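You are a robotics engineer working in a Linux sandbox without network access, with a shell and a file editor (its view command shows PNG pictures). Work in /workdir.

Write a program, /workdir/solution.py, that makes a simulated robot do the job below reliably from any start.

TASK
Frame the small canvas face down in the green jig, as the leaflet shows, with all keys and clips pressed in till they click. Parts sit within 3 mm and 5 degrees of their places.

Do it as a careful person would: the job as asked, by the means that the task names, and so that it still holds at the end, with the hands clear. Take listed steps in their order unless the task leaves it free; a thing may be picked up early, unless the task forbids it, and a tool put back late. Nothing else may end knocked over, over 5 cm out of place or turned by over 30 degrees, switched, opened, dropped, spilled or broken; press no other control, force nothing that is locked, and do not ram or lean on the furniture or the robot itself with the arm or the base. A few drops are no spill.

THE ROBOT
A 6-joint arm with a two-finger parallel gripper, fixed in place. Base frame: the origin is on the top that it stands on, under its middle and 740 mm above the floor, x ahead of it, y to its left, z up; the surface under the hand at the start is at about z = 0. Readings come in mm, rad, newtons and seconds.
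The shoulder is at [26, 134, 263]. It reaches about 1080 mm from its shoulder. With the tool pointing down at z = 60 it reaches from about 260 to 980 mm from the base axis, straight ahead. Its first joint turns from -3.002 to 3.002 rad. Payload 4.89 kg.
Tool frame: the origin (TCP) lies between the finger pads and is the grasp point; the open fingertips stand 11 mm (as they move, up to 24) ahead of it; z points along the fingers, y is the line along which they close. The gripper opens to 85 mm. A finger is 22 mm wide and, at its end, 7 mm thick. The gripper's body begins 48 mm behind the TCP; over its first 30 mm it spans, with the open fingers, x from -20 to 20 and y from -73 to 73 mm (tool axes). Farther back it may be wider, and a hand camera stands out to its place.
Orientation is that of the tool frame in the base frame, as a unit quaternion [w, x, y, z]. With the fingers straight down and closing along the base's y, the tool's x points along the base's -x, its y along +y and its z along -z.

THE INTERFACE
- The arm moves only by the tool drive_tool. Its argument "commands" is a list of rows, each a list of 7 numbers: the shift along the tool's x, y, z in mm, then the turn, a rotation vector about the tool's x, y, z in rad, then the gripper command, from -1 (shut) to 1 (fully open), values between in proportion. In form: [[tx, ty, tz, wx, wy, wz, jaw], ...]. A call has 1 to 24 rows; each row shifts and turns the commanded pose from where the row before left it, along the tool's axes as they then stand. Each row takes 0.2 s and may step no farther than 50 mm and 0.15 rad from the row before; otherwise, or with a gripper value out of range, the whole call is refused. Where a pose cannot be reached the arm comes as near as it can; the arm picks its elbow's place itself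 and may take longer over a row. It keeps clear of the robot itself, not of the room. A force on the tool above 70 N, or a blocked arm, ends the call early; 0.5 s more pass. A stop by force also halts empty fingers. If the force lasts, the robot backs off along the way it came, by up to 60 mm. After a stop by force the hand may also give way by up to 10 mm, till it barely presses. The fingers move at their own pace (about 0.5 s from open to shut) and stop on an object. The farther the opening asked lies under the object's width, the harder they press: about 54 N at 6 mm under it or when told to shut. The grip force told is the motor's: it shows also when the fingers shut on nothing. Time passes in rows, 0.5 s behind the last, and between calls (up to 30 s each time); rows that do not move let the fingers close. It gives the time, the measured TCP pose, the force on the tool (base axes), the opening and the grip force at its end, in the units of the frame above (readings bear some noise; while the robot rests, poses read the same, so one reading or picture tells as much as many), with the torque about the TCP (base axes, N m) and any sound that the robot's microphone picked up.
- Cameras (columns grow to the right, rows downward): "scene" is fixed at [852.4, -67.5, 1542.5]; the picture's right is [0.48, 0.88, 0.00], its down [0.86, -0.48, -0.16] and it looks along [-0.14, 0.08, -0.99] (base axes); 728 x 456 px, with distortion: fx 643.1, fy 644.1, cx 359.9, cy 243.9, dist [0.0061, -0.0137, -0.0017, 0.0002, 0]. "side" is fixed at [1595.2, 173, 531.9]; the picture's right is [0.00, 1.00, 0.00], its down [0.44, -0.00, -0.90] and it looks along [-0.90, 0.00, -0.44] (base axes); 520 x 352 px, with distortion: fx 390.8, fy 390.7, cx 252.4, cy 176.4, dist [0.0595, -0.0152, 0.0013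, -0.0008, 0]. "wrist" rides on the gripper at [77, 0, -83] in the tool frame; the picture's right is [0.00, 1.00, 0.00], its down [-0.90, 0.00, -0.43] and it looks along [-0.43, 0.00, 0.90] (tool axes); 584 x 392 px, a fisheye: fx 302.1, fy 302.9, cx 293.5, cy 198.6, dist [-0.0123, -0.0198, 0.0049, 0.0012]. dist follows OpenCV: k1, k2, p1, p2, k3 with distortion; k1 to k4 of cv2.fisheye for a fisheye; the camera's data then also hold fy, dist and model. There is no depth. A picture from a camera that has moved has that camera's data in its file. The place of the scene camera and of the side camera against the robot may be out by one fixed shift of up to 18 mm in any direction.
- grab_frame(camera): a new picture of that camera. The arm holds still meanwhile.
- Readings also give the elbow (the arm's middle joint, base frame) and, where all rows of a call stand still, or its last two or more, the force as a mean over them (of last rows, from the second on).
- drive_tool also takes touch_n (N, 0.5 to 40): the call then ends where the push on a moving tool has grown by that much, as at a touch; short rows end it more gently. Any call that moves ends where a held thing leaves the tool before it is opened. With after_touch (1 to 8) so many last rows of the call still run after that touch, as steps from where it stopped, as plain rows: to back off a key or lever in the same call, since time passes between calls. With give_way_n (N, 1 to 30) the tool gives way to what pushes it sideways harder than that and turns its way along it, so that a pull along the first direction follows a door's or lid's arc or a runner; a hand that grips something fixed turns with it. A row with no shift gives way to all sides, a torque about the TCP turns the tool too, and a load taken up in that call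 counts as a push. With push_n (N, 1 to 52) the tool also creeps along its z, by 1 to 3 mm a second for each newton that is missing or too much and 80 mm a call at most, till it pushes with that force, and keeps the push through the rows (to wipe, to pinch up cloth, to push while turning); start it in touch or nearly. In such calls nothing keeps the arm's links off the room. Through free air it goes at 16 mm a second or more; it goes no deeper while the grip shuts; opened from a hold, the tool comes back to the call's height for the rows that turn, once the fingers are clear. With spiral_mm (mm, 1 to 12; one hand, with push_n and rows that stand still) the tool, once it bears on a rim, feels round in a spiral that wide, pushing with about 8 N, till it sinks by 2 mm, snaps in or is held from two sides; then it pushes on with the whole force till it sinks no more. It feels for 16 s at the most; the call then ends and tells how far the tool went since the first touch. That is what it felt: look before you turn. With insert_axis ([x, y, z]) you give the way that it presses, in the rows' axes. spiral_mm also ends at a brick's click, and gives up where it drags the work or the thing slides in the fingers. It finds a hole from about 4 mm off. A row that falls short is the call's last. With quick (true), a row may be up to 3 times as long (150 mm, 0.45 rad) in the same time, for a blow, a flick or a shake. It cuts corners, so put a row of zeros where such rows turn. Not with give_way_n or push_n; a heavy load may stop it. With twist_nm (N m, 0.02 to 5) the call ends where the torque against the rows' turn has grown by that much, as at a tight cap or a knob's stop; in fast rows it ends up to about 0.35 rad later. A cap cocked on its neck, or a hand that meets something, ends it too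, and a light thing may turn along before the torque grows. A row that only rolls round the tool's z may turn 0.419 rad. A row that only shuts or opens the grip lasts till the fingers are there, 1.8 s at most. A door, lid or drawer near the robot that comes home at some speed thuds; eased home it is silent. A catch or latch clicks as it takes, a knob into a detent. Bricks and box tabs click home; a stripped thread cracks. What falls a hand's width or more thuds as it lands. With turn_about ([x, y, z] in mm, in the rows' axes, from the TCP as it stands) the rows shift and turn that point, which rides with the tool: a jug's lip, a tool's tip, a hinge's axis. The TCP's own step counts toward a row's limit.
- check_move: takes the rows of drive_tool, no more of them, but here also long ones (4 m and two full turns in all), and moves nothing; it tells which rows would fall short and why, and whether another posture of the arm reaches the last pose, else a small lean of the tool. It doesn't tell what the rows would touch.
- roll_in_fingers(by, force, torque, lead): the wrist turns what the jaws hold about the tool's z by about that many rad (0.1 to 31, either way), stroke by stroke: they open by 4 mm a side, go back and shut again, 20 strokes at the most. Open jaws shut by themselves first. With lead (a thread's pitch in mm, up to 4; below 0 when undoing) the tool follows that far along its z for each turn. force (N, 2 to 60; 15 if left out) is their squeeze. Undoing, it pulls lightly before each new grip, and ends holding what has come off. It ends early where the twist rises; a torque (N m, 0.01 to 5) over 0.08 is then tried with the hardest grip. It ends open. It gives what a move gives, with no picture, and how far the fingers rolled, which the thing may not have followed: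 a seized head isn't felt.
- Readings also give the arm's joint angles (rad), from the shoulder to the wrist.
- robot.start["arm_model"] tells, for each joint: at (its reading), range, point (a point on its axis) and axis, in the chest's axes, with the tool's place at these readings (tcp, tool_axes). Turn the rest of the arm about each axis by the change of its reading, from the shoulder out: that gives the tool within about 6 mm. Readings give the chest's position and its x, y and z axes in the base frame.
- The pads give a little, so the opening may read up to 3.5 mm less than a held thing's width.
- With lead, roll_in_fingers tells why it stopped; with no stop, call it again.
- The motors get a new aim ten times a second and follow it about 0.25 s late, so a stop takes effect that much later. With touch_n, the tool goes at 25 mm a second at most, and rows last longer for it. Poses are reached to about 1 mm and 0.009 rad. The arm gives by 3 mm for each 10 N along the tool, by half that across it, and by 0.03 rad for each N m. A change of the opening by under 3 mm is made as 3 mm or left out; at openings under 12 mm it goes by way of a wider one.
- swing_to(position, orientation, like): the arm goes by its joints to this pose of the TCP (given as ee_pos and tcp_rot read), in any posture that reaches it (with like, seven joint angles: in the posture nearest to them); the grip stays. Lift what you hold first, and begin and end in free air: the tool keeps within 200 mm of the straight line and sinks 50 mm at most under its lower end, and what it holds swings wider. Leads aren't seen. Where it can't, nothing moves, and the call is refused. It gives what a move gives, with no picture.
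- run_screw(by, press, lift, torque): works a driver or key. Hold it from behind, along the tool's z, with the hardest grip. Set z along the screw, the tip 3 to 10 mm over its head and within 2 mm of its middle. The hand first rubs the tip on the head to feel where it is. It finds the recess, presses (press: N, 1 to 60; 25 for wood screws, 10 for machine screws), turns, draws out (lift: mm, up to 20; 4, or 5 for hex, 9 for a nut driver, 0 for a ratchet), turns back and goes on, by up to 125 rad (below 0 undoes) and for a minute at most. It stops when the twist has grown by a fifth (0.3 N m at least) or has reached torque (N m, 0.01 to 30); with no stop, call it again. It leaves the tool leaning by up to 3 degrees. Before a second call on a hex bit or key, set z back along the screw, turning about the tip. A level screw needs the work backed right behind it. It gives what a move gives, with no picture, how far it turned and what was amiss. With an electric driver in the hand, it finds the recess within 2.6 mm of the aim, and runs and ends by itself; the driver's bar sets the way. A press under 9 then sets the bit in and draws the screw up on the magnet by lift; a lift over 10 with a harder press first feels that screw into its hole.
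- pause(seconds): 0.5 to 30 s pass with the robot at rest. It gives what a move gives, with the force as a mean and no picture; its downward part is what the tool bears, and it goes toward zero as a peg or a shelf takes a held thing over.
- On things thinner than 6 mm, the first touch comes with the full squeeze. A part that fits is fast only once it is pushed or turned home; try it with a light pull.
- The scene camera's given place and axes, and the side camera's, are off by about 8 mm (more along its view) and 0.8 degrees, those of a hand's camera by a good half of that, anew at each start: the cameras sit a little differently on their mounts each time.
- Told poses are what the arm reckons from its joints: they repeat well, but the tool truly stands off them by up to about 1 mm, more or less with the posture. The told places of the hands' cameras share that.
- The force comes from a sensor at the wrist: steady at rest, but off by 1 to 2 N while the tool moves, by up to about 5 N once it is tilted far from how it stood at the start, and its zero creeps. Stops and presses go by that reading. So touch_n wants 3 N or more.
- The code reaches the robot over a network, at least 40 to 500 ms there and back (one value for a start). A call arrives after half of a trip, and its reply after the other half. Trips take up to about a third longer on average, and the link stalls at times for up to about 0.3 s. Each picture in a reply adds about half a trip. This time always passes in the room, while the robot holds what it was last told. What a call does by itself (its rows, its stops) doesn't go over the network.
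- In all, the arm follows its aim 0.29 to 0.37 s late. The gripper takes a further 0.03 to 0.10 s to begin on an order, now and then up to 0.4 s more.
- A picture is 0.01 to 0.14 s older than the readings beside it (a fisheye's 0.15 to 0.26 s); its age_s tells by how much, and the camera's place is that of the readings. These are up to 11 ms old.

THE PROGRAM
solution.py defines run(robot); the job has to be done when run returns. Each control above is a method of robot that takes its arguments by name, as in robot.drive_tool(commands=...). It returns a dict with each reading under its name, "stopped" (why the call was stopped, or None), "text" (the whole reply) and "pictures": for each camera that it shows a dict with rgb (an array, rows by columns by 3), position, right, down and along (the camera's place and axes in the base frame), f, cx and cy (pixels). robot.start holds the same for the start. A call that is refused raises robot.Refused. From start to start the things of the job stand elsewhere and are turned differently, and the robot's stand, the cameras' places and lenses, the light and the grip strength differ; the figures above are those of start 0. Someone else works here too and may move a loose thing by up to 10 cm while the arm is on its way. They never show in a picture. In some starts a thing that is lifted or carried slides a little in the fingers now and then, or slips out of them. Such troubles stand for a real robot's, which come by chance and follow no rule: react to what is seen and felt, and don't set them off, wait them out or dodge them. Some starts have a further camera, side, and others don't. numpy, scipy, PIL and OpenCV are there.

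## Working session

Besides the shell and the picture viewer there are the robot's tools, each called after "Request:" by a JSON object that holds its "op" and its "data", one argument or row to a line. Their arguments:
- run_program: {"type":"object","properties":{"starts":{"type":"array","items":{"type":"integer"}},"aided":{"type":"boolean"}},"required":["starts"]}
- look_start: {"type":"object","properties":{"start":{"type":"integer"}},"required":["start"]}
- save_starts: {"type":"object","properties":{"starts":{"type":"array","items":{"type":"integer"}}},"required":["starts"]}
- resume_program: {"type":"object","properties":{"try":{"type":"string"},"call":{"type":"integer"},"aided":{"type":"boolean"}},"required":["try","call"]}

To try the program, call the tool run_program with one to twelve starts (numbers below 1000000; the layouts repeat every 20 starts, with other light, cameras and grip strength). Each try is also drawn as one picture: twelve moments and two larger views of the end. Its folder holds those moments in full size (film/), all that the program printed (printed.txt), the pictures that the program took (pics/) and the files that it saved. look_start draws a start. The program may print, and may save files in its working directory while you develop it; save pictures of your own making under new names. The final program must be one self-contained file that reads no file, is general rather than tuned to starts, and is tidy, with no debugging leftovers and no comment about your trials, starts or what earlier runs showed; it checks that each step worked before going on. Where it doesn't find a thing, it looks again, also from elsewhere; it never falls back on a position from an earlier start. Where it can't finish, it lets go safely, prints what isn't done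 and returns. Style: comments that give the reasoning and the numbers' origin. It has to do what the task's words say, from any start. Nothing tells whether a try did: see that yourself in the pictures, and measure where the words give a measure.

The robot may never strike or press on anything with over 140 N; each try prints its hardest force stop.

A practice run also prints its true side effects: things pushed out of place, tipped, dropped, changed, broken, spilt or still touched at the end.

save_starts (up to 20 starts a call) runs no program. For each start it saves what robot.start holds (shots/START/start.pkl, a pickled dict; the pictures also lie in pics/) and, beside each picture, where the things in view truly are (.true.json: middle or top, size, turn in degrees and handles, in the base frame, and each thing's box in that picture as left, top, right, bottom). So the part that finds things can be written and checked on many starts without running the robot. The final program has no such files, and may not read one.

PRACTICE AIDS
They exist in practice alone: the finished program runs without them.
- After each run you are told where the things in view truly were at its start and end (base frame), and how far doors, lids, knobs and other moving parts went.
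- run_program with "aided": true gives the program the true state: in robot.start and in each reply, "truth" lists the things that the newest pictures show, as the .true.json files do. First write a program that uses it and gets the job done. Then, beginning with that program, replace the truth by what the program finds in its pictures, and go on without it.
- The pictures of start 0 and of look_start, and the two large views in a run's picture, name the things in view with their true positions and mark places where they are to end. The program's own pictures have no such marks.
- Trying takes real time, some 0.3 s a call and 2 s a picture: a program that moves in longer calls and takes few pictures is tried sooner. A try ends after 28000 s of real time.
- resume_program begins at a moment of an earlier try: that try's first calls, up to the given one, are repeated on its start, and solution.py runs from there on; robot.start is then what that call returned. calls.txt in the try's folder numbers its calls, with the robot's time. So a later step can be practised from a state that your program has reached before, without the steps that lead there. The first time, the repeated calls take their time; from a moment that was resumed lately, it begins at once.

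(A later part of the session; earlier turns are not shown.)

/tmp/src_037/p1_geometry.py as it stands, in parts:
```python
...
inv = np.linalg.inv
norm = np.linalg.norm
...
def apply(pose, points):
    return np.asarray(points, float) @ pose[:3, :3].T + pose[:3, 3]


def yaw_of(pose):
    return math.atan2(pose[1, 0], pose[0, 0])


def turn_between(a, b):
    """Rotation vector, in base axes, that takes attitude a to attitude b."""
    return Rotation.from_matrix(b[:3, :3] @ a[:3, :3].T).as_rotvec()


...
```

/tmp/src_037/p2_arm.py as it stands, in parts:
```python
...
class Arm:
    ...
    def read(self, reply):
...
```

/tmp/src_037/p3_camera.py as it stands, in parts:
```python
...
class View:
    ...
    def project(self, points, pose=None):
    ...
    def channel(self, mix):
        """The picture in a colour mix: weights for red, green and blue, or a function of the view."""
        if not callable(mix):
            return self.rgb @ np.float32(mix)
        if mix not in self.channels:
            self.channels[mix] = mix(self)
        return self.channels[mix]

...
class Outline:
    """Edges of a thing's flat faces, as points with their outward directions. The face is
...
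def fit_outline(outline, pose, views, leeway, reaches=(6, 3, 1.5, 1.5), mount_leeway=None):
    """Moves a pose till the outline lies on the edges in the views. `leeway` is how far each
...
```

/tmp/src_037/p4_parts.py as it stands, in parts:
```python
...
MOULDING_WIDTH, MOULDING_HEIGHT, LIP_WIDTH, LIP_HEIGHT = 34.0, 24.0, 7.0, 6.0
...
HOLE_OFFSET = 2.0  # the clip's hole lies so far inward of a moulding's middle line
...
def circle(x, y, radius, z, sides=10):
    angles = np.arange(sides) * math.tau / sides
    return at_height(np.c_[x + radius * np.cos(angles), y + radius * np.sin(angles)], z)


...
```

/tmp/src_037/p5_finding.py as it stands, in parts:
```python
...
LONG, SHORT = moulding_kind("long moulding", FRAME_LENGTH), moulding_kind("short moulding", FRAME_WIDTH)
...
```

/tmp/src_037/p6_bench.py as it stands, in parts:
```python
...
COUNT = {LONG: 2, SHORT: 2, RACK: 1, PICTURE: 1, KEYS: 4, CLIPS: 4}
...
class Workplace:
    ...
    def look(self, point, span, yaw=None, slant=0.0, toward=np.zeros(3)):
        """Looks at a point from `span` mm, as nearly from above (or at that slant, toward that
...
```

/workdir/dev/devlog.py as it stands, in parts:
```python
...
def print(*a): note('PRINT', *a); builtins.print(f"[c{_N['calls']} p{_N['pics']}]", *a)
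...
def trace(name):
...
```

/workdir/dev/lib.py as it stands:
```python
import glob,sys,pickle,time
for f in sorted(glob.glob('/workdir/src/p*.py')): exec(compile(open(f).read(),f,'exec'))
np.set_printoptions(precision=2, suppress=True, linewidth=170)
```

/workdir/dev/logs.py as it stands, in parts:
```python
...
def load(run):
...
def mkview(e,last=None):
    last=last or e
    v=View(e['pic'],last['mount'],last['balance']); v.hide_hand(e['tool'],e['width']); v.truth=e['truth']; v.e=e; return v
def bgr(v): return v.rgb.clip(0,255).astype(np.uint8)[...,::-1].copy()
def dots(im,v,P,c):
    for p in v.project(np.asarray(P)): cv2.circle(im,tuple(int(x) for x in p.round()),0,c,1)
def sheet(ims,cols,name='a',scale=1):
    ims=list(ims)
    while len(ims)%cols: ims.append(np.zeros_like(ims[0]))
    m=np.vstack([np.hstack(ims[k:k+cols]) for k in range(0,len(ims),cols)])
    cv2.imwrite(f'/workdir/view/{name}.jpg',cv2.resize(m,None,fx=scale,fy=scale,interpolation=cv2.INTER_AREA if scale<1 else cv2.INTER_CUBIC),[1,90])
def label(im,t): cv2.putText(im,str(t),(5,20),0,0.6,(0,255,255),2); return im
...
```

```bash
cd /workdir; cat > dev/t2.sh <<'EOF'
#!/bin/bash
grep -v "> check\|fit fit_freely\|fit find_leaflet" /workdir/runs/$1/trace.txt | awk -v a=$2 -v b=$3 '$1>=a && $1<=b' | sed -E 's/ +/ /g; s/stopped in row ([0-9]+): the force on the tool changed by as much as was asked; th/TOUCH r\1/; s/^ //' | cut -d" " -f1,3- | cut -c1-${4:-150}
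EOF
chmod +x dev/t2.sh; dev/t2.sh 037_start40 150 500
```

```text
150 p24 = True [ -0.6 108.6 12.6]/179.9 F [ 0.4 -0.3 -0.8] M [0.03 0.05 0. ] w 34.0
157 p25 fit check_frame 0.87 [-0.4 0.8 0. 0. 0. -0.1]
157 p25 fill <seat long moulding [ 0. -108.]>
161 p26 take <long moulding [-323. -24. 12.] m0.86 f0> <g o40 w1.11>
166 p27 fit take 0.70 [-2.7 0.4 0. 0. 0. -0.1]
166 p27 close_on <long moulding [-323. -22. 12.] m0.86 f0> <g o40 w1.11>
174 p27 = [-326.6 -21.6 0. ]/-90.2 F [ 0.05 -0.08 2.04] M [ 0.08 0.13 -0.01] w 34.0
174 p27 lay_moulding [ -0. -108. 12.]/-0.0
178 p28 fit bring 0.65 [-0.7 -0.1 -1.4 0. 5.3 -0.3]
178 p28 held: truth - est [-0. 0.8 2.3] yaw 45.0 44.5 tilt 3
188 p28 = True [ 1.1 -107. 15.1]/-0.2 F [-0.9 6.1 6.4] M [-0.04 0.16 -0.17] w 34.0
195 p29 fit check_frame 0.89 [-0.1 0.9 0. 0. 0. -0.1]
195 p29 fit check_frame 0.86 [-0.1 1.4 0. 0. 0. 0.2]
195 p29 fill <seat short moulding [138. -0.]>
199 p30 take <short moulding [-496. -26. 12.] m0.86 f0> <g o46 w1.22>
204 p31 fit take 0.63 [-1.5 1.3 0. 0. 0. 0. ]
204 p31 close_on <short moulding [-495. -25. 12.] m0.86 f0> <g o46 w1.22>
216 p31 = [-498.7 -25.8 0. ]/-70.0 F [ 0.46 -0.15 0.73] M [ 0.26 0.13 -0.02] w 34.0
216 p31 lay_moulding [138. 0. 12.]/90.0
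221 p32 fit bring 0.75 [ 2.1 -0.6 -2.5 0.2 0.6 0.2]
221 p32 held: truth - est [-0.1 0.1 2.2] yaw 135.0 135.3 tilt 0
227 p32 > TOUCH r4 [700.3 205.5 70.1] [ 0.6 -0.4 -0.8]
227 p32 = False [140.9 -0.7 35.2]/89.8 F [ 0.6 -0.4 -0.8] M [ 0.04 0.08 -0.02] w 34.0
228 p32 lay_moulding [138. 0. 12.]/90.0
232 p33 fit bring 0.80 [-0.2 -0.1 -0. 0. 1.3 -0.1]
232 p33 held: truth - est [-0.5 0.1 2. ] yaw 135.0 135.0 tilt 0
240 p33 > TOUCH r7 [698.2 203.7 51.8] [-2.1 1.3 -0.1]
240 p33 = False [138.5 -0. 16.9]/90.3 F [-2.1 1.3 -0.1] M [ 0.07 -0.05 0.01] w 34.0
241 p33 PRINT trying again: a short moulding did not go into its place
241 p33 recover a shor
242 p33 set_down [-240. 0. 0.]/-89.9
246 p33 > stopped in row 1: the held thing left the tool; the commanded pose is now t [428.6 -58.4 49.4] [ 0. -0.6 0.4]
246 p33 PRINT trying again: stopped in row 1: the held thing left the tool; the commanded pose is now the measured one
246 p33 recover stoppe
247 p33 search_near 
252 p34 fill <seat short moulding [138. -0.]>
256 p35 take <short moulding [-386. 40. 12.] m0.83 f0> <g o46 w0.94>
261 p36 fit take 0.74 [ 0.4 -0.2 0. 0. 0. 0. ]
261 p36 close_on <short moulding [-386. 40. 12.] m0.83 f0> <g o46 w0.94>
273 p36 = [-382.1 40.4 0. ]/89.1 F [ 0.81 -0.06 2.14] M [0.03 0.14 0.02] w 34.0
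273 p36 lay_moulding [138. 0. 12.]/90.0
277 p37 fit bring 0.93 [ 0.7 0.2 -1.2 -0.1 0.6 -0. ]
277 p37 held: truth - est [0.3 0. 2. ] yaw 135.0 134.8 tilt 0
285 p37 > TOUCH r7 [700.5 202.2 56.5] [0.4 1.2 1.9]
285 p37 = False [138.1 0. 20. ]/90.1 F [0.4 1.2 1.9] M [-0.11 -0.02 0.11] w 34.0
286 p37 lay_moulding [138. 0. 12.]/90.0
290 p38 fit bring 0.93 [-0.3 0.1 0.4 -0. 0.2 -0.1]
290 p38 held: truth - est [ 0.5 -0.2 1.2] yaw 135.0 134.8 tilt 0
298 p38 > TOUCH r7 [699.7 202.6 55.9] [-0.4 -1. 0.5]
298 p38 = False [137.4 1.1 19.7]/90.2 F [-0.4 -1. 0.5] M [ 0.03 -0.06 -0.05] w 34.0
299 p38 PRINT trying again: a short moulding did not go into its place
299 p38 recover a shor
300 p38 set_down [-300. -40. 0.]/90.2
304 p39 fit bring 0.91 [-1.4 -0.1 -3.1 0. 3.3 -0.1]
304 p39 held: truth - est [1.8 0.2 1.9] yaw 135.0 134.9 tilt 3
312 p39 fill <seat short moulding [138. -0.]>
317 p40 take <short moulding [-304. -40. 12.] m0.85 f0.5> <g o46 w1.22>
322 p41 fit take 0.67 [ 1.2 -0.1 0. 0. 0. 0. ]
322 p41 close_on <short moulding [-304. -39. 12.] m0.85 f0.5> <g o46 w1.22>
332 p41 = [-300.7 -39. 0. ]/90.0 F [ 0.35 -0.53 1.17] M [ 0.07 0.05 -0.01] w 34.0
332 p41 lay_moulding [138. 0. 12.]/90.0
334 p41 > stopped in row 5: the held thing left the tool; the commanded pose is now t [ 413.7 -131.5 77.5] [0.9 0.2 0.5]
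334 p41 PRINT trying again: stopped in row 5: the held thing left the tool; the commanded pose is now the measured one
334 p41 recover stoppe
335 p41 search_near 
340 p42 fill <seat short moulding [138. -0.]>
344 p43 take <short moulding [-303. -40. 12.] m0.85 f0> <g o46 w1.22>
349 p44 fit take 0.63 [ 1.4 0.2 0. 0. 0. -0. ]
349 p44 close_on <short moulding [-303. -38. 12.] m0.85 f0> <g o46 w1.22>
361 p44 = [-300.1 -38.2 0. ]/90.0 F [ 0.41 -0.18 0.61] M [0.32 0.25 0.07] w 34.0
361 p44 lay_moulding [138. 0. 12.]/90.0
365 p45 fit bring 0.84 [-0.1 0.1 -1.5 -0. -0.5 0. ]
365 p45 held: truth - est [0.2 0.2 2.2] yaw 135.0 135.0 tilt 0
373 p45 > TOUCH r5 [696.5 206.3 53.9] [0.2 0. 0.8]
373 p45 = False [137.9 0.2 19.9]/89.9 F [0.2 0. 0.8] M [-0.06 0.08 0.03] w 34.0
374 p45 lay_moulding [138. 0. 12.]/90.0
378 p46 fit bring 0.84 [-0.3 0.2 -0.3 -0.1 -0.4 0.1]
378 p46 held: truth - est [0. 1.2 2.8] yaw 135.0 134.8 tilt 0
385 p46 = True [137.4 0.1 14.7]/90.1 F [-6. 1.5 7.5] M [-0.16 -0.21 0.01] w 34.0
392 p47 fit check_frame 0.74 [ 0.2 -0. 0. 0. 0. -0. ]
392 p47 fit check_frame 1.00 [-1. 1.4 0. 0. 0. 0. ]
392 p47 fit check_frame 0.66 [0.5 0.9 0. 0. 0. 0.8]
392 p47 fill <seat short moulding [-138. -0.]>
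396 p48 take <short moulding [-236. 0. 12.] m0.82 f0> <g o46 w1.22>
401 p49 fit take 0.64 [-1.6 0.4 0. 0. 0. -0.1]
401 p49 close_on <short moulding [-236. 2. 12.] m0.82 f0> <g o46 w1.22>
411 p49 = [-238.9 1.9 0. ]/-89.4 F [-0.22 0.24 1.38] M [-0.17 -0.18 -0.01] w 34.0
411 p49 lay_moulding [-138. 0. 12.]/-90.0
415 p50 fit bring 0.74 [ 0.5 0.1 -1.2 -0. 1. -0.1]
415 p50 held: truth - est [0.8 0.4 1.5] yaw -45.0 -45.1 tilt 0
420 p50 > TOUCH r5 [498.7 9.8 66.5] [-0.2 0.6 0.3]
420 p50 = False [-140.7 -0.5 32.6]/-90.0 F [-0.2 0.6 0.3] M [-0.13 -0.07 -0.02] w 34.0
421 p50 lay_moulding [-138. 0. 12.]/-90.0
425 p51 fit bring 0.75 [-2. -0.1 0.1 0. 4.2 -0.3]
425 p51 held: truth - est [ 1.2 -0.6 1.9] yaw -45.0 -45.4 tilt 1
431 p51 > TOUCH r6 [498. 10.9 63.4] [ 0.8 1.2 -1.1]
431 p51 = False [-140.4 0.5 29.6]/-90.5 F [ 0.8 1.2 -1.1] M [ 0.11 -0.09 -0.2 ] w 34.0
432 p51 PRINT trying again: a short moulding did not go into its place
432 p51 recover a shor
433 p51 set_down [-240. 0. 0.]/-90.2
437 p52 fit bring 0.71 [ 0.2 0.1 -0.4 -0. 0.3 -0.3]
437 p52 held: truth - est [ 2. -0.2 1.6] yaw -45.0 -45.6 tilt 5
443 p52 > TOUCH r5 [426.5 -59.3 44.1] [-0.2 -0.6 -0.3]
445 p52 fill <seat short moulding [-138. -0.]>
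450 p53 take <short moulding [-237. -2. 12.] m0.87 f0.5> <g o46 w1.22>
455 p54 fit take 0.63 [-1.3 0.2 0. 0. 0. -0.1]
455 p54 close_on <short moulding [-236. -1. 12.] m0.87 f0.5> <g o46 w1.22>
467 p54 = [-240.1 -0.9 0. ]/-88.9 F [ 0.01 -0.01 1.96] M [0.18 0.1 0.01] w 34.0
467 p54 lay_moulding [-138. 0. 12.]/-90.0
471 p55 fit bring 0.75 [-1.8 -0.1 -1.1 0. 5. -0.3]
471 p55 held: truth - est [ 1.3 -0.7 1.9] yaw -45.0 -45.4 tilt 1
477 p55 > TOUCH r5 [499.3 9.7 65.2] [ 0.3 -0.7 -1.2]
477 p55 = False [-140.6 -1. 30.7]/-89.8 F [ 0.3 -0.7 -1.2] M [ 0.1 0.03 -0.02] w 34.0
478 p55 lay_moulding [-138. 0. 12.]/-90.0
482 p56 fit bring 0.75 [-0. 0.2 0.1 -0. 1.1 -0.2]
482 p56 held: truth - est [ 1. -0.4 1.6] yaw -45.0 -45.2 tilt 4
488 p56 > TOUCH r5 [497.7 10.6 66.8] [ 0.4 -0.1 -1.3]
488 p56 = False [-141. 0.1 32.4]/-90.0 F [ 0.4 -0.1 -1.3] M [ 0. 0.05 -0.01] w 34.0
489 p56 PRINT trying again: a short moulding did not go into its place
489 p56 recover a shor
490 p56 set_down [-240. 0. 0.]/-90.0
494 p57 fit bring 0.80 [-0.2 -0. 0.6 0. -0.1 -0.1]
494 p57 held: truth - est [ 1.8 -0.4 1.1] yaw -44.0 -45.2 tilt 5
499 p57 > TOUCH r4 [426.8 -59.9 42.5] [ 0.2 -0.5 -0.8]
```

```bash
cd /workdir; export OMP_NUM_THREADS=1 OPENBLAS_NUM_THREADS=1; grep -h "fit calibrate" runs/037_start*/trace.txt | tr -s ' ' | cut -c1-100; cat > /tmp/m1.py <<'EOF'
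exec(open('/workdir/dev/logs.py').read())
import glob
for r in sorted(glob.glob('/workdir/runs/037_*')):
    L=load(os.path.basename(r)); e=L[-1]; print(os.path.basename(r),e['mount'][:3,3],np.degrees(turn_between(np.eye(4),e['mount'])),e['jig'][:3,3],round(math.degrees(yaw_of(e['jig'])),2), e['pic']['f'],e['pic'].get('fy'),e['pic']['dist'])
L=load('037_start40'); KIND={k.name:k for k in COUNT}
ims=[]
for i in (31,32,51,55):
    e=L[i]; v=mkview(e); im=bgr(v)
    if e['held']:
        dots(im,v,apply(e['tool']@inv(e['held'][1]),KIND[e['held'][0]].look.points),(0,0,255))
    ims.append(label(im,i))
sheet(ims,2,scale=1.3)
EOF
python3 /tmp/m1.py
```

```text
 52 69 p13 fit calibrate 1.00 [-0.8 0.3 0.5 0. 0. -0.2]
 52 69 p13 fit calibrate 1.00 [-0. 0. 0.5 0. 0. -0. ]
 55 98 p13 fit calibrate 1.00 [ 0.8 -0.2 0.6 0. 0. 0.1]
 55 98 p13 fit calibrate 1.00 [-0. -0. 0.6 0. 0. 0. ]
 41 49 p10 fit calibrate 1.00 [ 0.1 -0.1 0.4 0. 0. -0. ]
 41 49 p10 fit calibrate 1.00 [-0. -0. 0.4 0. 0. 0. ]
 52 86 p13 fit calibrate 0.98 [ 0.4 -0.5 0.9 0. 0. 0. ]
 52 86 p13 fit calibrate 0.98 [0. 0. 0.9 0. 0. 0. ]
 32 45 p8 fit calibrate 1.00 [-0. 0.1 -0.1 0. 0. -0. ]
 41 58 p10 fit calibrate 1.00 [-0. 0.1 -0. 0. 0. -0. ]
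 41 67 p10 fit calibrate 1.00 [-0.2 -0.1 0.1 0. 0. 0. ]
 41 67 p10 fit calibrate 1.00 [ 0. -0. 0.1 0. 0. 0. ]
 42 68 p10 fit calibrate 0.98 [ 0. 0.1 -1.4 0. 0. 0.3]
 42 68 p10 fit calibrate 0.98 [ 0. 0. -1.4 0. 0. 0. ]
 41 64 p10 fit calibrate 1.00 [ 0.3 -0.1 0.3 0. 0. -0.1]
 41 64 p10 fit calibrate 1.00 [ 0. 0. 0.3 0. 0. -0. ]
 53 73 p13 fit calibrate 1.00 [ 0.1 -0. 0.4 0. 0. 0. ]
 53 73 p13 fit calibrate 1.00 [-0. -0. 0.4 0. 0. 0. ]
 43 71 p10 fit calibrate 1.00 [ 1. -1.3 -0. 0. 0. -0.2]
 43 71 p10 fit calibrate 1.00 [ 0. 0. -0. 0. 0. -0.]
 33 58 p8 fit calibrate 1.00 [ 0.8 -0.4 0.4 0. 0. 0.2]
 42 75 p10 fit calibrate 1.00 [-0. 0. 0.5 0. 0. -0. ]
 40 51 p10 fit calibrate 1.00 [-0. -0.2 0.4 0. 0. 0. ]
 40 51 p10 fit calibrate 1.00 [-0. -0. 0.4 0. 0. -0. ]
037_start34 [-1.13 -4.21  3.69] [ 0.05 -0.42  0.07] [345.24 500.33   0.  ] 89.93 302.1 302.9 [-0.01 -0.02  0.    0.  ]
037_start35 [ 2.32 -3.72  3.8 ] [-0.08 -0.12 -0.27] [596.29 108.96   0.  ] 45.0 302.1 302.9 [-0.01 -0.02  0.    0.  ]
037_start36 [-1.13 -1.43 -8.57] [-0.24  0.36  0.15] [345.64 400.4    0.  ] 90.0 302.1 302.9 [-0.01 -0.02  0.    0.  ]
037_start37 [-2.88 -0.5  -9.24] [-0.23 -0.02 -0.02] [597.14 110.84   0.  ] 45.04 302.1 302.9 [-0.01 -0.02  0.    0.  ]
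037_start38 [-0.17 -1.41  0.45] [0.01 0.37 0.18] [562.19  73.     0.  ] 44.98 302.1 302.9 [-0.01 -0.02  0.    0.  ]
037_start39 [4.78 2.72 9.68] [ 0.15 -0.02 -0.16] [561.12 145.32   0.  ] 45.08 302.1 302.9 [-0.01 -0.02  0.    0.  ]
037_start40 [-5.29  2.86 -2.1 ] [-0.47  0.3  -0.04] [598.92 108.72   0.  ] 44.85 302.1 302.9 [-0.01 -0.02  0.    0.  ]
037_start41 [-0.57  1.76 -0.12] [0.05 0.41 0.3 ] [597.06 109.53   0.  ] 45.03 302.1 302.9 [-0.01 -0.02  0.    0.  ]
037_start43 [0.55 0.29 1.44] [-0.04  0.2  -0.03] [562.22 145.37   0.  ] 44.99 302.1 302.9 [-0.01 -0.02  0.    0.  ]
037_start47 [ 2.09 -0.98  8.65] [-0.27 -0.06  0.12] [344.9  400.55   0.  ] 89.97 302.1 302.9 [-0.01 -0.02  0.    0.  ]
037_start48 [ 1.5  -0.57 -4.93] [ 0.19  0.13 -0.13] [596.3 108.9   0. ] 45.1 302.1 302.9 [-0.01 -0.02  0.    0.  ]
037_start52 [-2.2  -0.98  1.66] [-0.4  -0.05  0.03] [344.55 400.31   0.  ] 89.97 302.1 302.9 [-0.01 -0.02  0.    0.  ]
```

View /workdir/view/a.jpg

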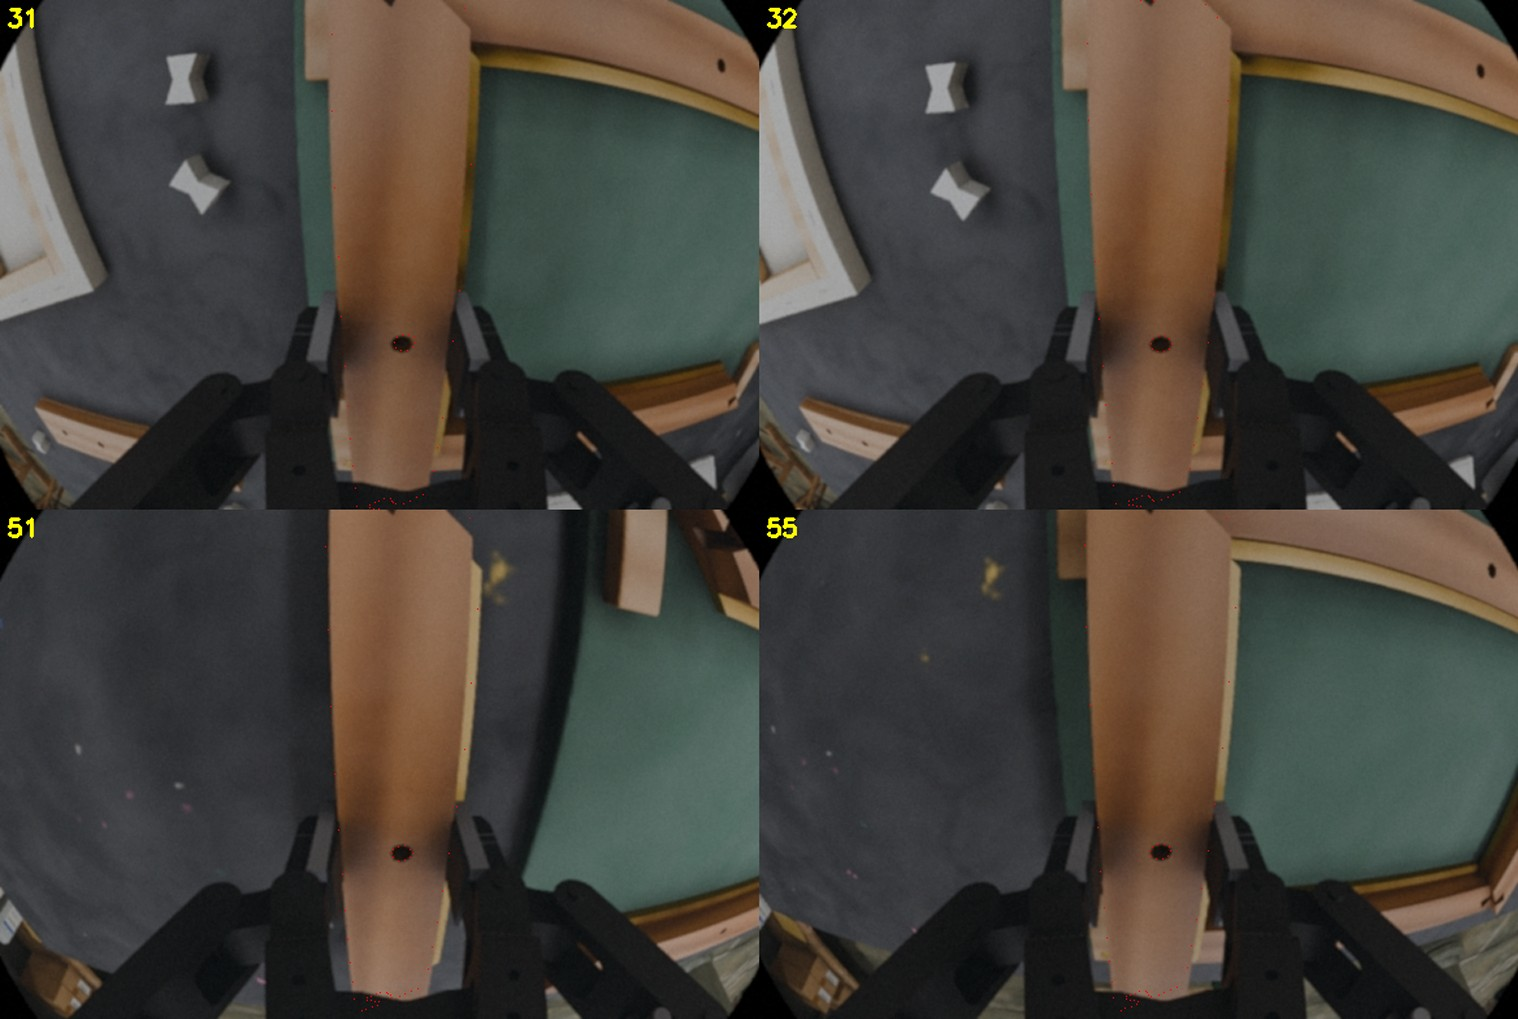

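```bash
cd /workdir; export OMP_NUM_THREADS=1 OPENBLAS_NUM_THREADS=1; cat > /tmp/heldset.py <<'EOF'
exec(open('/workdir/dev/logs.py').read())
import glob
S=[]
for r in sorted(glob.glob('/workdir/runs/03[37]_*')):
    run=os.path.basename(r); L=load(run); KIND={k.name:k for k in COUNT}
    for i,e in enumerate(L):
        if e['held'] and 'moulding' in e['held'][0] and e['by'].startswith('bring'):
            p=e['tool']@inv(e['held'][1]); c=apply(p,KIND[e['held'][0]].middle)
            t=[t for t in e['truth'] if 'moulding' in t['name'] and norm(t['centre']-c)<15]
            if t: S.append(dict(run=run,i=i,e=e,truth=t[0],prev=L[i-1]))
pickle.dump(S,open('/tmp/heldset.pkl','wb')); print(len(S),S[0]['truth'])
EOF
python3 /tmp/heldset.py; cat > /tmp/held1.py <<'EOF'
exec(open('/workdir/dev/logs.py').read())
S=pickle.load(open('/tmp/heldset.pkl','rb')); KIND={k.name:k for k in COUNT}
def mk(k,dead):
    def wood(view):
        red, green, blue = np.moveaxis(view.rgb, -1, 0)
        yellow = cv2.GaussianBlur(green - blue - 0.83 * (red - green), (0, 0), 0.6)
        return np.maximum(red - 0.7 * green + blue - k * np.maximum(yellow - dead, 0), 0)
    return wood
def test(mix,verbose=False):
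    R=[]
    for s in S:
        e=s['e']; v=mkview(e); kind=KIND[e['held'][0]]; g=e['held'][1]; kind.look.mix=mix
        closing = np.abs(g[:3, 1])
        leeway = np.r_[np.interp(closing, [0, 1], [2.5, 0.2]), np.interp(closing, [0, 1], [0.003, 0.06])]
        p,share,_=fit_outline(kind.look,e['tool']@inv(g),[v],leeway,(6,4,2,1.5))
        tilt=math.degrees(math.acos(min(1,p[2,2]))); d=s['truth']['centre']-apply(p,kind.middle)
        R.append((tilt-s['truth']['tilt'],d@p[:3,0],d[2],share))
        if verbose and (abs(R[-1][0])>1.2): print(s['run'],s['i'],np.array(R[-1]),s['truth']['tilt'])
    R=np.array(R); print('tilt rms',np.sqrt((R[:,0]**2).mean()).round(2),'>1.2:',(abs(R[:,0])>1.2).sum(),'along',R[:,1].std().round(2),'z',R[:,2].mean().round(2),R[:,2].std().round(2),'share',R[:,3].mean().round(2),R[:,3].min().round(2))
if __name__=='__main__':
    test((1,-.7,1))
    for k,d in ((2,4),(3,4),(4,6),(3,0)): print(k,d); test(mk(k,d))
    test(mk(3,4),True)
EOF
python3 /tmp/held1.py
```

```text
178 {'name': 'long frame moulding', 'centre': [529.0, 186.0, 54.0], 'size': [310.0, 41.0, 24.0], 'yaw': -135.0, 'tilt': 4, 'foot_top_z': [32.0, 76.0]}
tilt rms 2.19 >1.2: 60 along 1.11 z -0.26 1.56 share 0.75 0.0
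2 4
tilt rms 2.01 >1.2: 50 along 1.14 z -0.47 1.57 share 0.83 0.0
3 4
tilt rms 2.03 >1.2: 46 along 1.14 z -0.49 1.57 share 0.85 0.0
4 6
tilt rms 2.04 >1.2: 47 along 1.13 z -0.53 1.57 share 0.86 0.0
3 0
tilt rms 1.99 >1.2: 46 along 1.03 z -0.29 1.53 share 0.85 0.0
033_start26 22 [-1.49  0.3  -0.18  0.95] 4
033_start32 32 [ 1.4   0.2  -0.84  0.74] 1
037_start35 38 [ 1.36  0.13 -0.65  0.9 ] 0
037_start39 19 [-3.73 -1.72 -0.47  0.79] 4
037_start39 20 [-2.95 -1.91 -0.32  0.79] 6
037_start39 21 [-3.34 -1.96 -0.86  0.74] 4
037_start39 33 [-2.54 -1.72 -1.14  0.8 ] 6
037_start39 37 [ 1.26 -0.54 -0.28  0.89] 0
037_start39 41 [ 3.57 -0.83 -1.25  0.74] 0
037_start40 49 [2.89 1.48 0.36 0.75] 0
037_start40 50 [3.27 1.27 1.71 0.75] 1
037_start40 51 [-4.56  1.54  1.57  0.71] 5
037_start40 54 [3.8  1.47 1.64 0.75] 1
037_start40 55 [-2.88  1.46  1.13  0.7 ] 4
037_start40 56 [-4.91  1.55  1.11  0.8 ] 5
037_start40 59 [ 2.71 -0.01  2.18  0.67] 0
037_start40 60 [-2.52  0.98  1.63  0.75] 4
037_start40 61 [-4.78  2.22  1.21  0.75] 5
037_start40 64 [5.02 2.07 0.41 0.67] 0
037_start40 65 [-2.81  1.51  0.96  0.67] 4
037_start40 66 [-4.84  2.17  0.46  0.75] 5
037_start40 69 [4.48 2.41 0.4  0.79] 0
037_start40 70 [-3.09  1.62  0.6   0.71] 4
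037_start40 71 [-3.25  2.74 -0.09  0.75] 4
037_start40 74 [5.37 2.38 0.93 0.7 ] 0
037_start40 75 [-4.09  1.8   1.6   0.75] 5
037_start40 76 [-3.11  1.84  0.83  0.75] 4
037_start40 82 [3.95 1.59 0.92 0.75] 1
037_start40 83 [-3.54  1.64  1.06  0.79] 4
037_start40 84 [-3.73  1.76  0.33  0.83] 4
037_start40 87 [5.62 1.03 0.91 0.7 ] 0
037_start40 88 [-3.4   1.14  1.1   0.67] 4
037_start40 89 [-3.9   2.34  0.19  0.8 ] 4
037_start40 97 [5.02 1.78 1.64 0.65] 0
037_start40 98 [-4.06  1.83  1.58  0.75] 5
037_start40 99 [-5.66  1.35  0.97  0.75] 6
037_start40 102 [4.2  1.67 0.37 0.84] 0
037_start40 103 [-2.97  1.69  0.91  0.75] 4
037_start40 104 [-4.61  2.26  1.3   0.75] 5
037_start40 107 [5.26 1.78 0.47 0.7 ] 0
037_start40 108 [-4.95  2.03  1.16  0.71] 5
037_start40 109 [-3.34  2.22  0.27  0.75] 4
037_start40 112 [5.03 1.78 0.93 0.75] 0
037_start40 113 [-4.49  2.07  0.55  0.79] 5
037_start40 114 [-4.65  1.95  1.41  0.75] 5
037_start40 117 [3.42 0.95 1.52 0.68] 0
tilt rms 2.03 >1.2: 46 along 1.14 z -0.49 1.57 share 0.85 0.0
```

```bash
cd /workdir; export OMP_NUM_THREADS=1 OPENBLAS_NUM_THREADS=1; cat > /tmp/held2.py <<'EOF'
__name__='x'
exec(open('/tmp/held1.py').read())
def test(mix,lee,reaches,verbose=False):
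    R=[];by={}
    for s in S:
        e=s['e']; v=mkview(e); kind=KIND[e['held'][0]]; g=e['held'][1]; kind.look.mix=mix
        p0=e['tool']@inv(g)
        p,share,_=fit_outline(kind.look,p0,[v],lee,reaches)
        tilt=math.degrees(math.acos(min(1,p[2,2]))); d=s['truth']['centre']-apply(p,kind.middle)
        lat=(inv(e['tool'])@p)[1,3]
        R.append((tilt-s['truth']['tilt'],d@e['tool'][:3,0],d[2],share,lat)); by.setdefault(s['run'],[]).append(R[-1])
        if verbose and (abs(R[-1][0])>1.2): print(s['run'],s['i'],np.array(R[-1]),s['truth']['tilt'])
    R=np.array(R); print('tilt rms',np.sqrt((R[:,0]**2).mean()).round(2),'>1.2:',(abs(R[:,0])>1.2).sum(),'along',R[:,1].std().round(2),'z',R[:,2].mean().round(2),R[:,2].std().round(2),'share',R[:,3].mean().round(2),R[:,3].min().round(2))
    if verbose:
        for k,x in by.items(): print(k,len(x),np.median(x,0))
test((1,-.7,1),(2.5,1.5,2.5,.003,.06,.01),(6,4,2,1.5))
test(mk(3,0),(2.5,1.5,2.5,.003,.06,.003),(6,4,2,1.5))
test(mk(3,0),(2.5,1.5,2.5,.003,.06,.01),(6,4,2,1.5),True)
EOF
python3 /tmp/held2.py
```

```text
tilt rms 3.03 >1.2: 96 along 1.1 z -0.6 1.45 share 0.78 0.44
tilt rms 1.97 >1.2: 43 along 1.08 z -0.36 1.54 share 0.86 0.42
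033_start22 35 [ 4.54 -2.24 -1.75  0.81  0.44] 0
033_start25 37 [ 5.02 -2.46 -1.13  0.89  0.37] 0
033_start26 22 [-1.59  0.62  0.39  0.95  0.17] 4
033_start26 34 [ 5.04 -1.85 -1.26  0.79  0.48] 0
033_start30 39 [ 3.86 -1.84 -2.24  0.75  0.25] 1
033_start32 31 [ 3.89 -1.93 -1.45  0.79  0.47] 0
037_start37 22 [ 1.46 -2.39 -3.27  0.74 -0.32] 1
037_start37 26 [ 4.14 -1.49 -2.28  0.79  0.3 ] 4
037_start37 34 [ 4.76 -2.75 -2.91  0.7   0.24] 0
037_start39 19 [-3.5  -2.21 -1.25  0.79  0.42] 4
037_start39 20 [-2.78 -1.89 -0.37  0.84  0.51] 6
037_start39 33 [-2.44 -1.53 -1.05  0.8  -0.33] 6
037_start39 41 [ 4.97 -1.67 -1.79  0.78  0.08] 0
037_start40 49 [ 4.03 -1.97  0.01  0.79  0.04] 0
037_start40 50 [ 2.35 -1.89  0.88  0.79 -0.3 ] 1
037_start40 51 [-4.98 -1.92  1.19  0.71 -0.02] 5
037_start40 54 [ 2.97 -2.04  0.85  0.79 -0.43] 1
037_start40 55 [-3.25 -1.66  0.95  0.75  0.04] 4
037_start40 56 [-4.89 -1.66  1.11  0.8   0.06] 5
037_start40 59 [ 4.79 -1.58  0.75  0.75 -0.25] 0
037_start40 60 [-3.2  -1.49  1.02  0.75 -0.07] 4
037_start40 61 [-4.57 -2.44  0.98  0.8  -0.  ] 5
037_start40 64 [ 4.02 -2.58 -0.43  0.79 -0.45] 0
037_start40 65 [-3.42 -1.78  0.62  0.71 -0.04] 4
037_start40 66 [-4.83 -2.29  0.31  0.75 -0.25] 5
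037_start40 69 [ 4.48 -2.96 -0.22  0.83 -0.22] 0
037_start40 70 [-3.44 -1.92  0.2   0.75 -0.06] 4
037_start40 71 [-3.57 -2.89 -0.36  0.75 -0.34] 4
037_start40 74 [ 4.78 -2.71  0.47  0.75 -0.26] 0
037_start40 75 [-4.6  -2.03  1.35  0.75 -0.26] 5
037_start40 76 [-3.26 -2.01  0.71  0.75 -0.07] 4
037_start40 82 [ 3.48 -2.02  0.36  0.79 -0.34] 1
037_start40 83 [-3.91 -1.93  0.78  0.83 -0.19] 4
037_start40 84 [-3.94 -1.94  0.13  0.83 -0.3 ] 4
037_start40 87 [ 4.07 -1.89 -0.39  0.83 -0.33] 0
037_start40 88 [-3.83 -1.39  0.84  0.71  0.15] 4
037_start40 89 [-3.85 -2.33  0.18  0.76 -0.12] 4
037_start40 92 [ 3.95 -3.14 -1.03  0.79 -0.35] 0
037_start40 97 [ 4.56 -2.39  0.96  0.75 -0.22] 0
037_start40 98 [-4.73 -2.33  0.99  0.75 -0.01] 5
037_start40 99 [-5.43 -1.46  0.89  0.75 -0.03] 6
037_start40 102 [ 4.21 -1.91  0.12  0.83 -0.19] 0
037_start40 103 [-3.29 -1.95  0.63  0.75 -0.13] 4
037_start40 104 [-4.9  -2.38  1.23  0.75 -0.41] 5
037_start40 107 [ 4.42 -1.97  0.08  0.79 -0.36] 0
037_start40 108 [-4.89 -2.2   1.05  0.71 -0.01] 5
037_start40 109 [-3.34 -2.33  0.2   0.8  -0.29] 4
037_start40 112 [ 4.44 -2.18  0.42  0.75 -0.44] 0
037_start40 113 [-4.95 -2.24  0.27  0.79 -0.16] 5
037_start40 114 [-4.66 -2.08  1.49  0.75 -0.24] 5
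037_start40 117 [ 3.96 -1.87  0.54  0.75 -0.19] 0
037_start41 32 [ 5.1  -2.53 -2.26  0.79 -0.7 ] 0
037_start41 33 [ 1.53 -2.56 -1.77  0.83 -0.69] 2
037_start41 37 [ 5.09 -2.2  -1.83  0.83 -0.73] 0
tilt rms 2.3 >1.2: 54 along 1.07 z -0.46 1.36 share 0.87 0.42
033_start21 4 [ 0.04 -0.79 -1.07  0.93 -0.11]
033_start22 4 [ 0.2  -0.46 -1.12  0.94  0.44]
033_start23 4 [-0.04 -0.5  -0.15  0.89 -0.32]
033_start24 4 [ 0.12 -0.07 -0.31  0.95  0.53]
033_start25 5 [ 0.4  -1.06 -1.08  0.89  0.21]
033_start26 4 [ 0.4  -0.28  0.34  0.89  0.25]
033_start27 4 [ 0.23 -0.31 -0.18  0.89  0.34]
033_start29 4 [ 0.44 -0.32 -0.47  0.93 -0.02]
033_start30 7 [ 0.32 -0.64 -1.5   0.9   0.13]
033_start32 5 [ 0.42 -0.08 -0.38  0.89  0.47]
033_start33 7 [ 0.48 -0.07 -0.58  1.    0.17]
037_start34 6 [-0.15 -0.36 -1.26  0.93 -0.18]
037_start35 11 [ 0.01 -0.05 -0.93  0.95  0.23]
037_start36 7 [ 0.14  0.62 -0.74  0.95 -0.09]
037_start37 4 [ 2.8  -1.94 -2.59  0.76  0.23]
037_start38 5 [-0.32 -0.35 -0.26  0.9  -0.11]
037_start39 8 [-0.67 -1.13 -0.95  0.85  0.17]
037_start40 49 [ 0.   -1.95  0.78  0.79 -0.22]
037_start41 9 [ 0.87 -0.86 -1.17  0.84 -0.63]
037_start43 5 [ 0.5   0.28 -0.22  0.85  0.36]
037_start47 8 [ 0.22  0.02  0.04  1.   -0.1 ]
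037_start48 8 [ 0.11 -0.51 -0.89  0.88  0.72]
037_start52 6 [ 0.27 -0.48 -1.54  0.87  0.62]
```

```bash
cd /workdir; export OMP_NUM_THREADS=1 OPENBLAS_NUM_THREADS=1; cat > /tmp/held3.py <<'EOF'
__name__='x'
exec(open('/tmp/held1.py').read())
mix=mk(3,0); ims=[]
for run,i in (('037_start40',49),('037_start41',32),('037_start39',41)):
    s=[s for s in S if s['run']==run and s['i']==i][0]
    e=s['e']; v=mkview(e); kind=KIND[e['held'][0]]; g=e['held'][1]; kind.look.mix=mix
    p0=e['tool']@inv(g); p,share,_=fit_outline(kind.look,p0,[v],(2.5,1.5,2.5,.003,.06,.01),(6,4,2,1.5))
    for im in (bgr(v),cv2.cvtColor(v.channel(mix).clip(0,255).astype(np.uint8),cv2.COLOR_GRAY2BGR)):
        im=cv2.resize(im[:,220:400],None,fx=2.2,fy=2.2,interpolation=cv2.INTER_CUBIC)
        for pose,c in ((p0,(0,255,0)),(p,(0,0,255))):
            for q in v.project(apply(pose,kind.look.points)): cv2.circle(im,tuple(int(x) for x in ((q-[220,0]+.5)*2.2-.5).round()),2,c,-1)
        ims.append(im)
sheet(ims[:4],4)
EOF
python3 /tmp/held3.py
```

```text
(no output)
```

View /workdir/view/a.jpg

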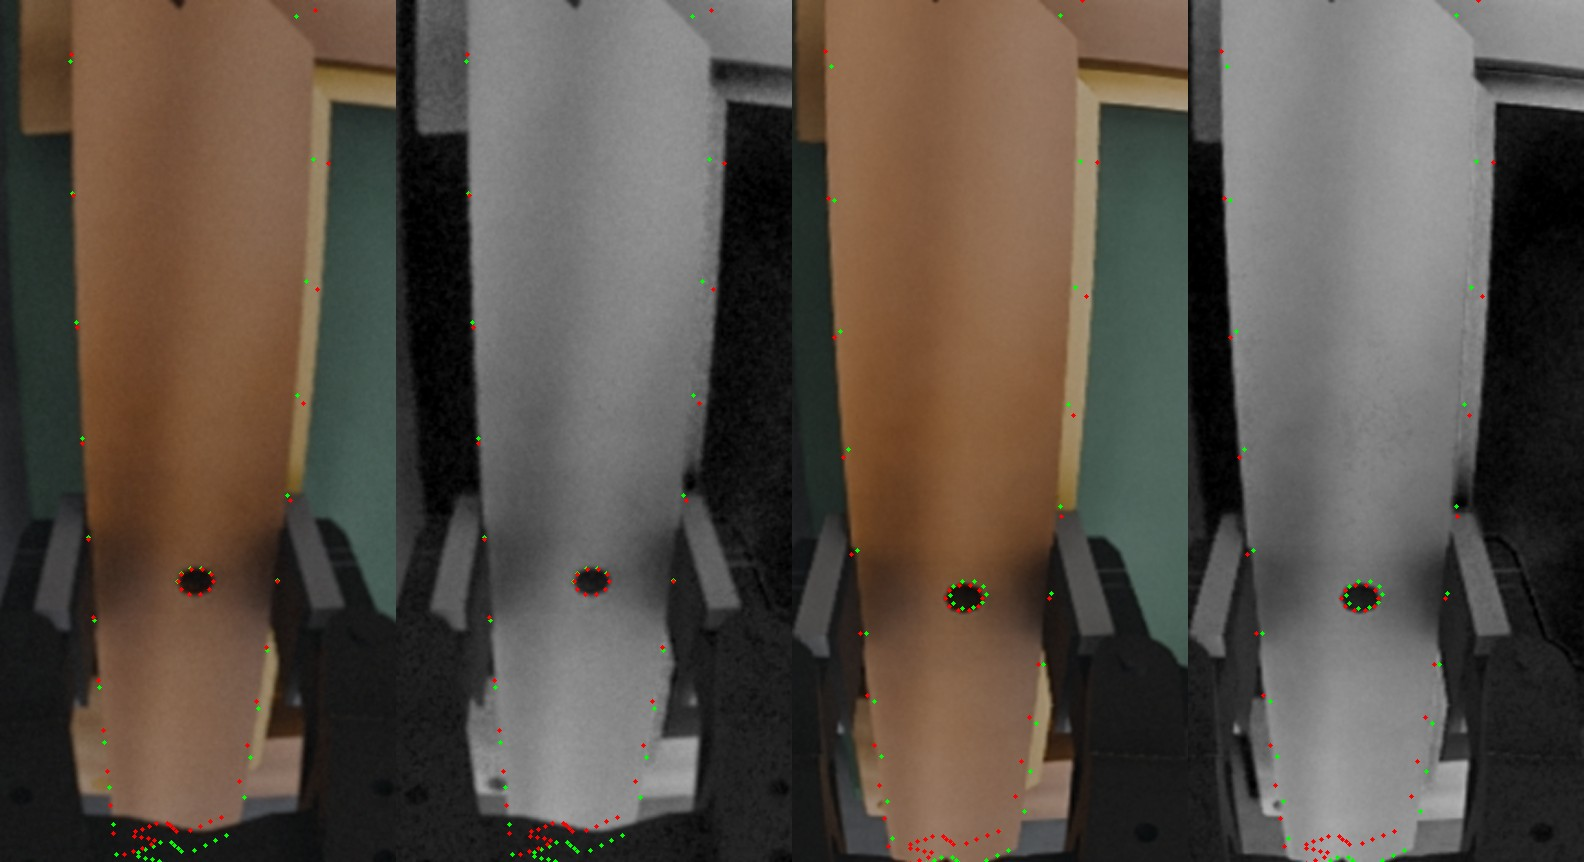

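```bash
cd /workdir; export OMP_NUM_THREADS=1 OPENBLAS_NUM_THREADS=1; cat > /tmp/held4.py <<'EOF'
__name__='x'
exec(open('/tmp/held1.py').read())
def sil(length,mix,lipw=7,liph=6):
    o=Outline(mix,[],[circle(0,HOLE_OFFSET,3.4,MOULDING_HEIGHT)])
    xs=np.arange(-length/2+40,length/2-39,3.0)
    o.points=np.vstack([o.points,[(x,-17,24) for x in xs],[(x,17+lipw,liph) for x in xs]])
    o.outward=np.vstack([o.outward,[-Y]*len(xs),[Y]*len(xs)])
    return o
def test(mix,lee,reaches,verbose=False,lipw=7):
    R=[];by={}; O={LONG:sil(310,mix,lipw),SHORT:sil(250,mix,lipw)}
    for s in S:
        e=s['e']; v=mkview(e); kind=KIND[e['held'][0]]; g=e['held'][1]
        p0=e['tool']@inv(g)
        p,share,_=fit_outline(O[kind],p0,[v],lee,reaches)
        tilt=math.degrees(math.acos(min(1,p[2,2]))); d=s['truth']['centre']-apply(p,kind.middle)
        lat=(inv(e['tool'])@p)[1,3]
        R.append((tilt-s['truth']['tilt'],d@e['tool'][:3,0],d[2],share,lat)); by.setdefault(s['run'],[]).append(R[-1])
        if verbose and (abs(R[-1][0])>1.2): print(s['run'],s['i'],np.array(R[-1]),s['truth']['tilt'])
    R=np.array(R); print('tilt rms',np.sqrt((R[:,0]**2).mean()).round(2),'>1.2:',(abs(R[:,0])>1.2).sum(),'along',R[:,1].std().round(2),'z',R[:,2].mean().round(2),R[:,2].std().round(2),'share',R[:,3].mean().round(2),R[:,3].min().round(2))
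    if verbose:
        for k,x in by.items(): print(k,len(x),np.median(x,0))
if len(sys.argv)==1:
    for mix in ((1,0,0),(1,0,-.6),(1,-.3,-.3)):
        for lipw in (7,8): print(mix,lipw); test(mix,(2.5,1,2.5,.003,.06,.005),(6,4,2,1.5),lipw=lipw)
    test((1,0,-.6),(2.5,1,2.5,.003,.06,.005),(6,4,2,1.5),True)
EOF
python3 /tmp/held4.py
```

```text
(1, 0, 0) 7
tilt rms 0.63 >1.2: 2 along 1.0 z -0.25 1.45 share 0.92 0.58
(1, 0, 0) 8
tilt rms 0.55 >1.2: 2 along 0.8 z 1.96 1.24 share 0.92 0.63
(1, 0, -0.6) 7
tilt rms 0.36 >1.2: 0 along 0.6 z -0.37 0.94 share 0.93 0.81
(1, 0, -0.6) 8
tilt rms 0.39 >1.2: 0 along 0.62 z 1.92 0.97 share 0.92 0.79
(1, -0.3, -0.3) 7
tilt rms 0.36 >1.2: 0 along 0.59 z -0.4 0.94 share 0.93 0.81
(1, -0.3, -0.3) 8
tilt rms 0.4 >1.2: 0 along 0.61 z 1.89 0.97 share 0.92 0.8
tilt rms 0.36 >1.2: 0 along 0.6 z -0.37 0.94 share 0.93 0.81
033_start21 4 [-0.14 -1.11 -1.19  0.95 -0.12]
033_start22 4 [ 0.32 -0.54 -0.92  0.9   0.43]
033_start23 4 [-0.1  -0.5   0.11  0.93 -0.31]
033_start24 4 [ 0.1  -0.1  -0.17  0.9   0.51]
033_start25 5 [ 0.12 -0.68 -0.35  0.97  0.18]
033_start26 4 [-0.05 -0.23 -0.29  0.92  0.16]
033_start27 4 [ 0.08 -0.84 -0.69  0.9   0.35]
033_start29 4 [ 0.4  -0.66 -0.93  0.92 -0.04]
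033_start30 7 [ 0.2  -0.47 -1.38  0.91  0.1 ]
033_start32 5 [ 0.22  0.09 -0.43  0.87  0.48]
033_start33 7 [ 0.07 -0.32 -0.43  0.97  0.15]
037_start34 6 [-0.04 -0.49 -1.53  0.89 -0.24]
037_start35 11 [ 0.   -0.74 -1.03  0.95  0.22]
037_start36 7 [ 0.31  0.7  -0.82  0.93 -0.05]
037_start37 4 [ 0.13 -1.5  -1.95  0.95  0.19]
037_start38 5 [-0.26 -0.66 -0.28  0.97 -0.15]
037_start39 8 [ 0.05 -0.35 -0.8   0.95  0.18]
037_start40 49 [ 0.28 -0.78  0.76  0.92 -0.16]
037_start41 9 [ 0.06 -0.79 -1.01  0.95 -0.63]
037_start43 5 [ 0.28  0.21 -0.55  0.89  0.35]
037_start47 8 [ 0.01 -0.18 -0.11  0.95 -0.1 ]
037_start48 8 [ 0.19 -0.93 -1.15  0.92  0.68]
037_start52 6 [ 0.14 -0.9  -1.34  0.92  0.46]
```

```bash
cd /workdir; export OMP_NUM_THREADS=1 OPENBLAS_NUM_THREADS=1; cat > /tmp/held5.py <<'EOF'
import sys; sys.argv.append('x')
exec(open('/tmp/held4.py').read())
mix=(1,0,-.6);O={LONG:sil(310,mix),SHORT:sil(250,mix)}
R=[]
for s in S:
    if s['prev']['held']: continue
    e=s['e']; kind=KIND[e['held'][0]]; p0=e['tool']@inv(e['held'][1]); d=s['truth']['centre']-apply(p0,kind.middle)
    p,share,_=fit_outline(O[kind],p0,[mkview(e)],(2.5,1,2.5,.003,.06,.005),(6,4,2,1.5)); d2=s['truth']['centre']-apply(p,kind.middle)
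    R.append((d@e['tool'][:3,0],d[2],s['truth']['tilt']-math.degrees(math.acos(min(1,p0[2,2]))),d2@e['tool'][:3,0],d2[2]))
    if abs(R[-1][0])>1.6 or abs(d[2])>1.3 or abs(R[-1][2])>1.2: print(s['run'],s['i'],np.array(R[-1]).round(1))
R=np.array(R); print(len(R),R.mean(0),R.std(0))
EOF
python3 /tmp/held5.py
```

```text
033_start21 19 [-0.3 -6.1  0.3 -0.6 -1.1]
033_start21 23 [-0.1 -3.8 -3.4 -0.2 -0.8]
033_start24 29 [ 1.6  0.2  0.6  0.5 -0. ]
033_start27 27 [ 0.1 -2.9 -0.1 -0.   0.3]
033_start27 31 [ 0.7 -4.9  3.7 -1.3 -0.9]
033_start30 31 [ 1.8  0.5 -0.3 -0.4 -0.8]
037_start36 23 [ 2.  -0.1 -0.5  0.7 -1.5]
037_start37 22 [-1.6 -4.1 -2.5 -1.9 -2.9]
037_start40 23 [-1.9  0.7  0.4 -0.5  1.1]
037_start40 31 [-2.4  0.2 -0.1 -0.9  1.1]
037_start40 92 [-0.5 -5.1 -0.1 -1.   0.7]
037_start47 28 [-0.9 -5.   0.3  0.1  0.2]
037_start52 31 [ -0.1 -10.9  -0.   -0.7  -1.7]
117 [-0.09 -0.23 -0.06 -0.53 -0.52] [0.78 1.55 0.62 0.59 0.88]
```

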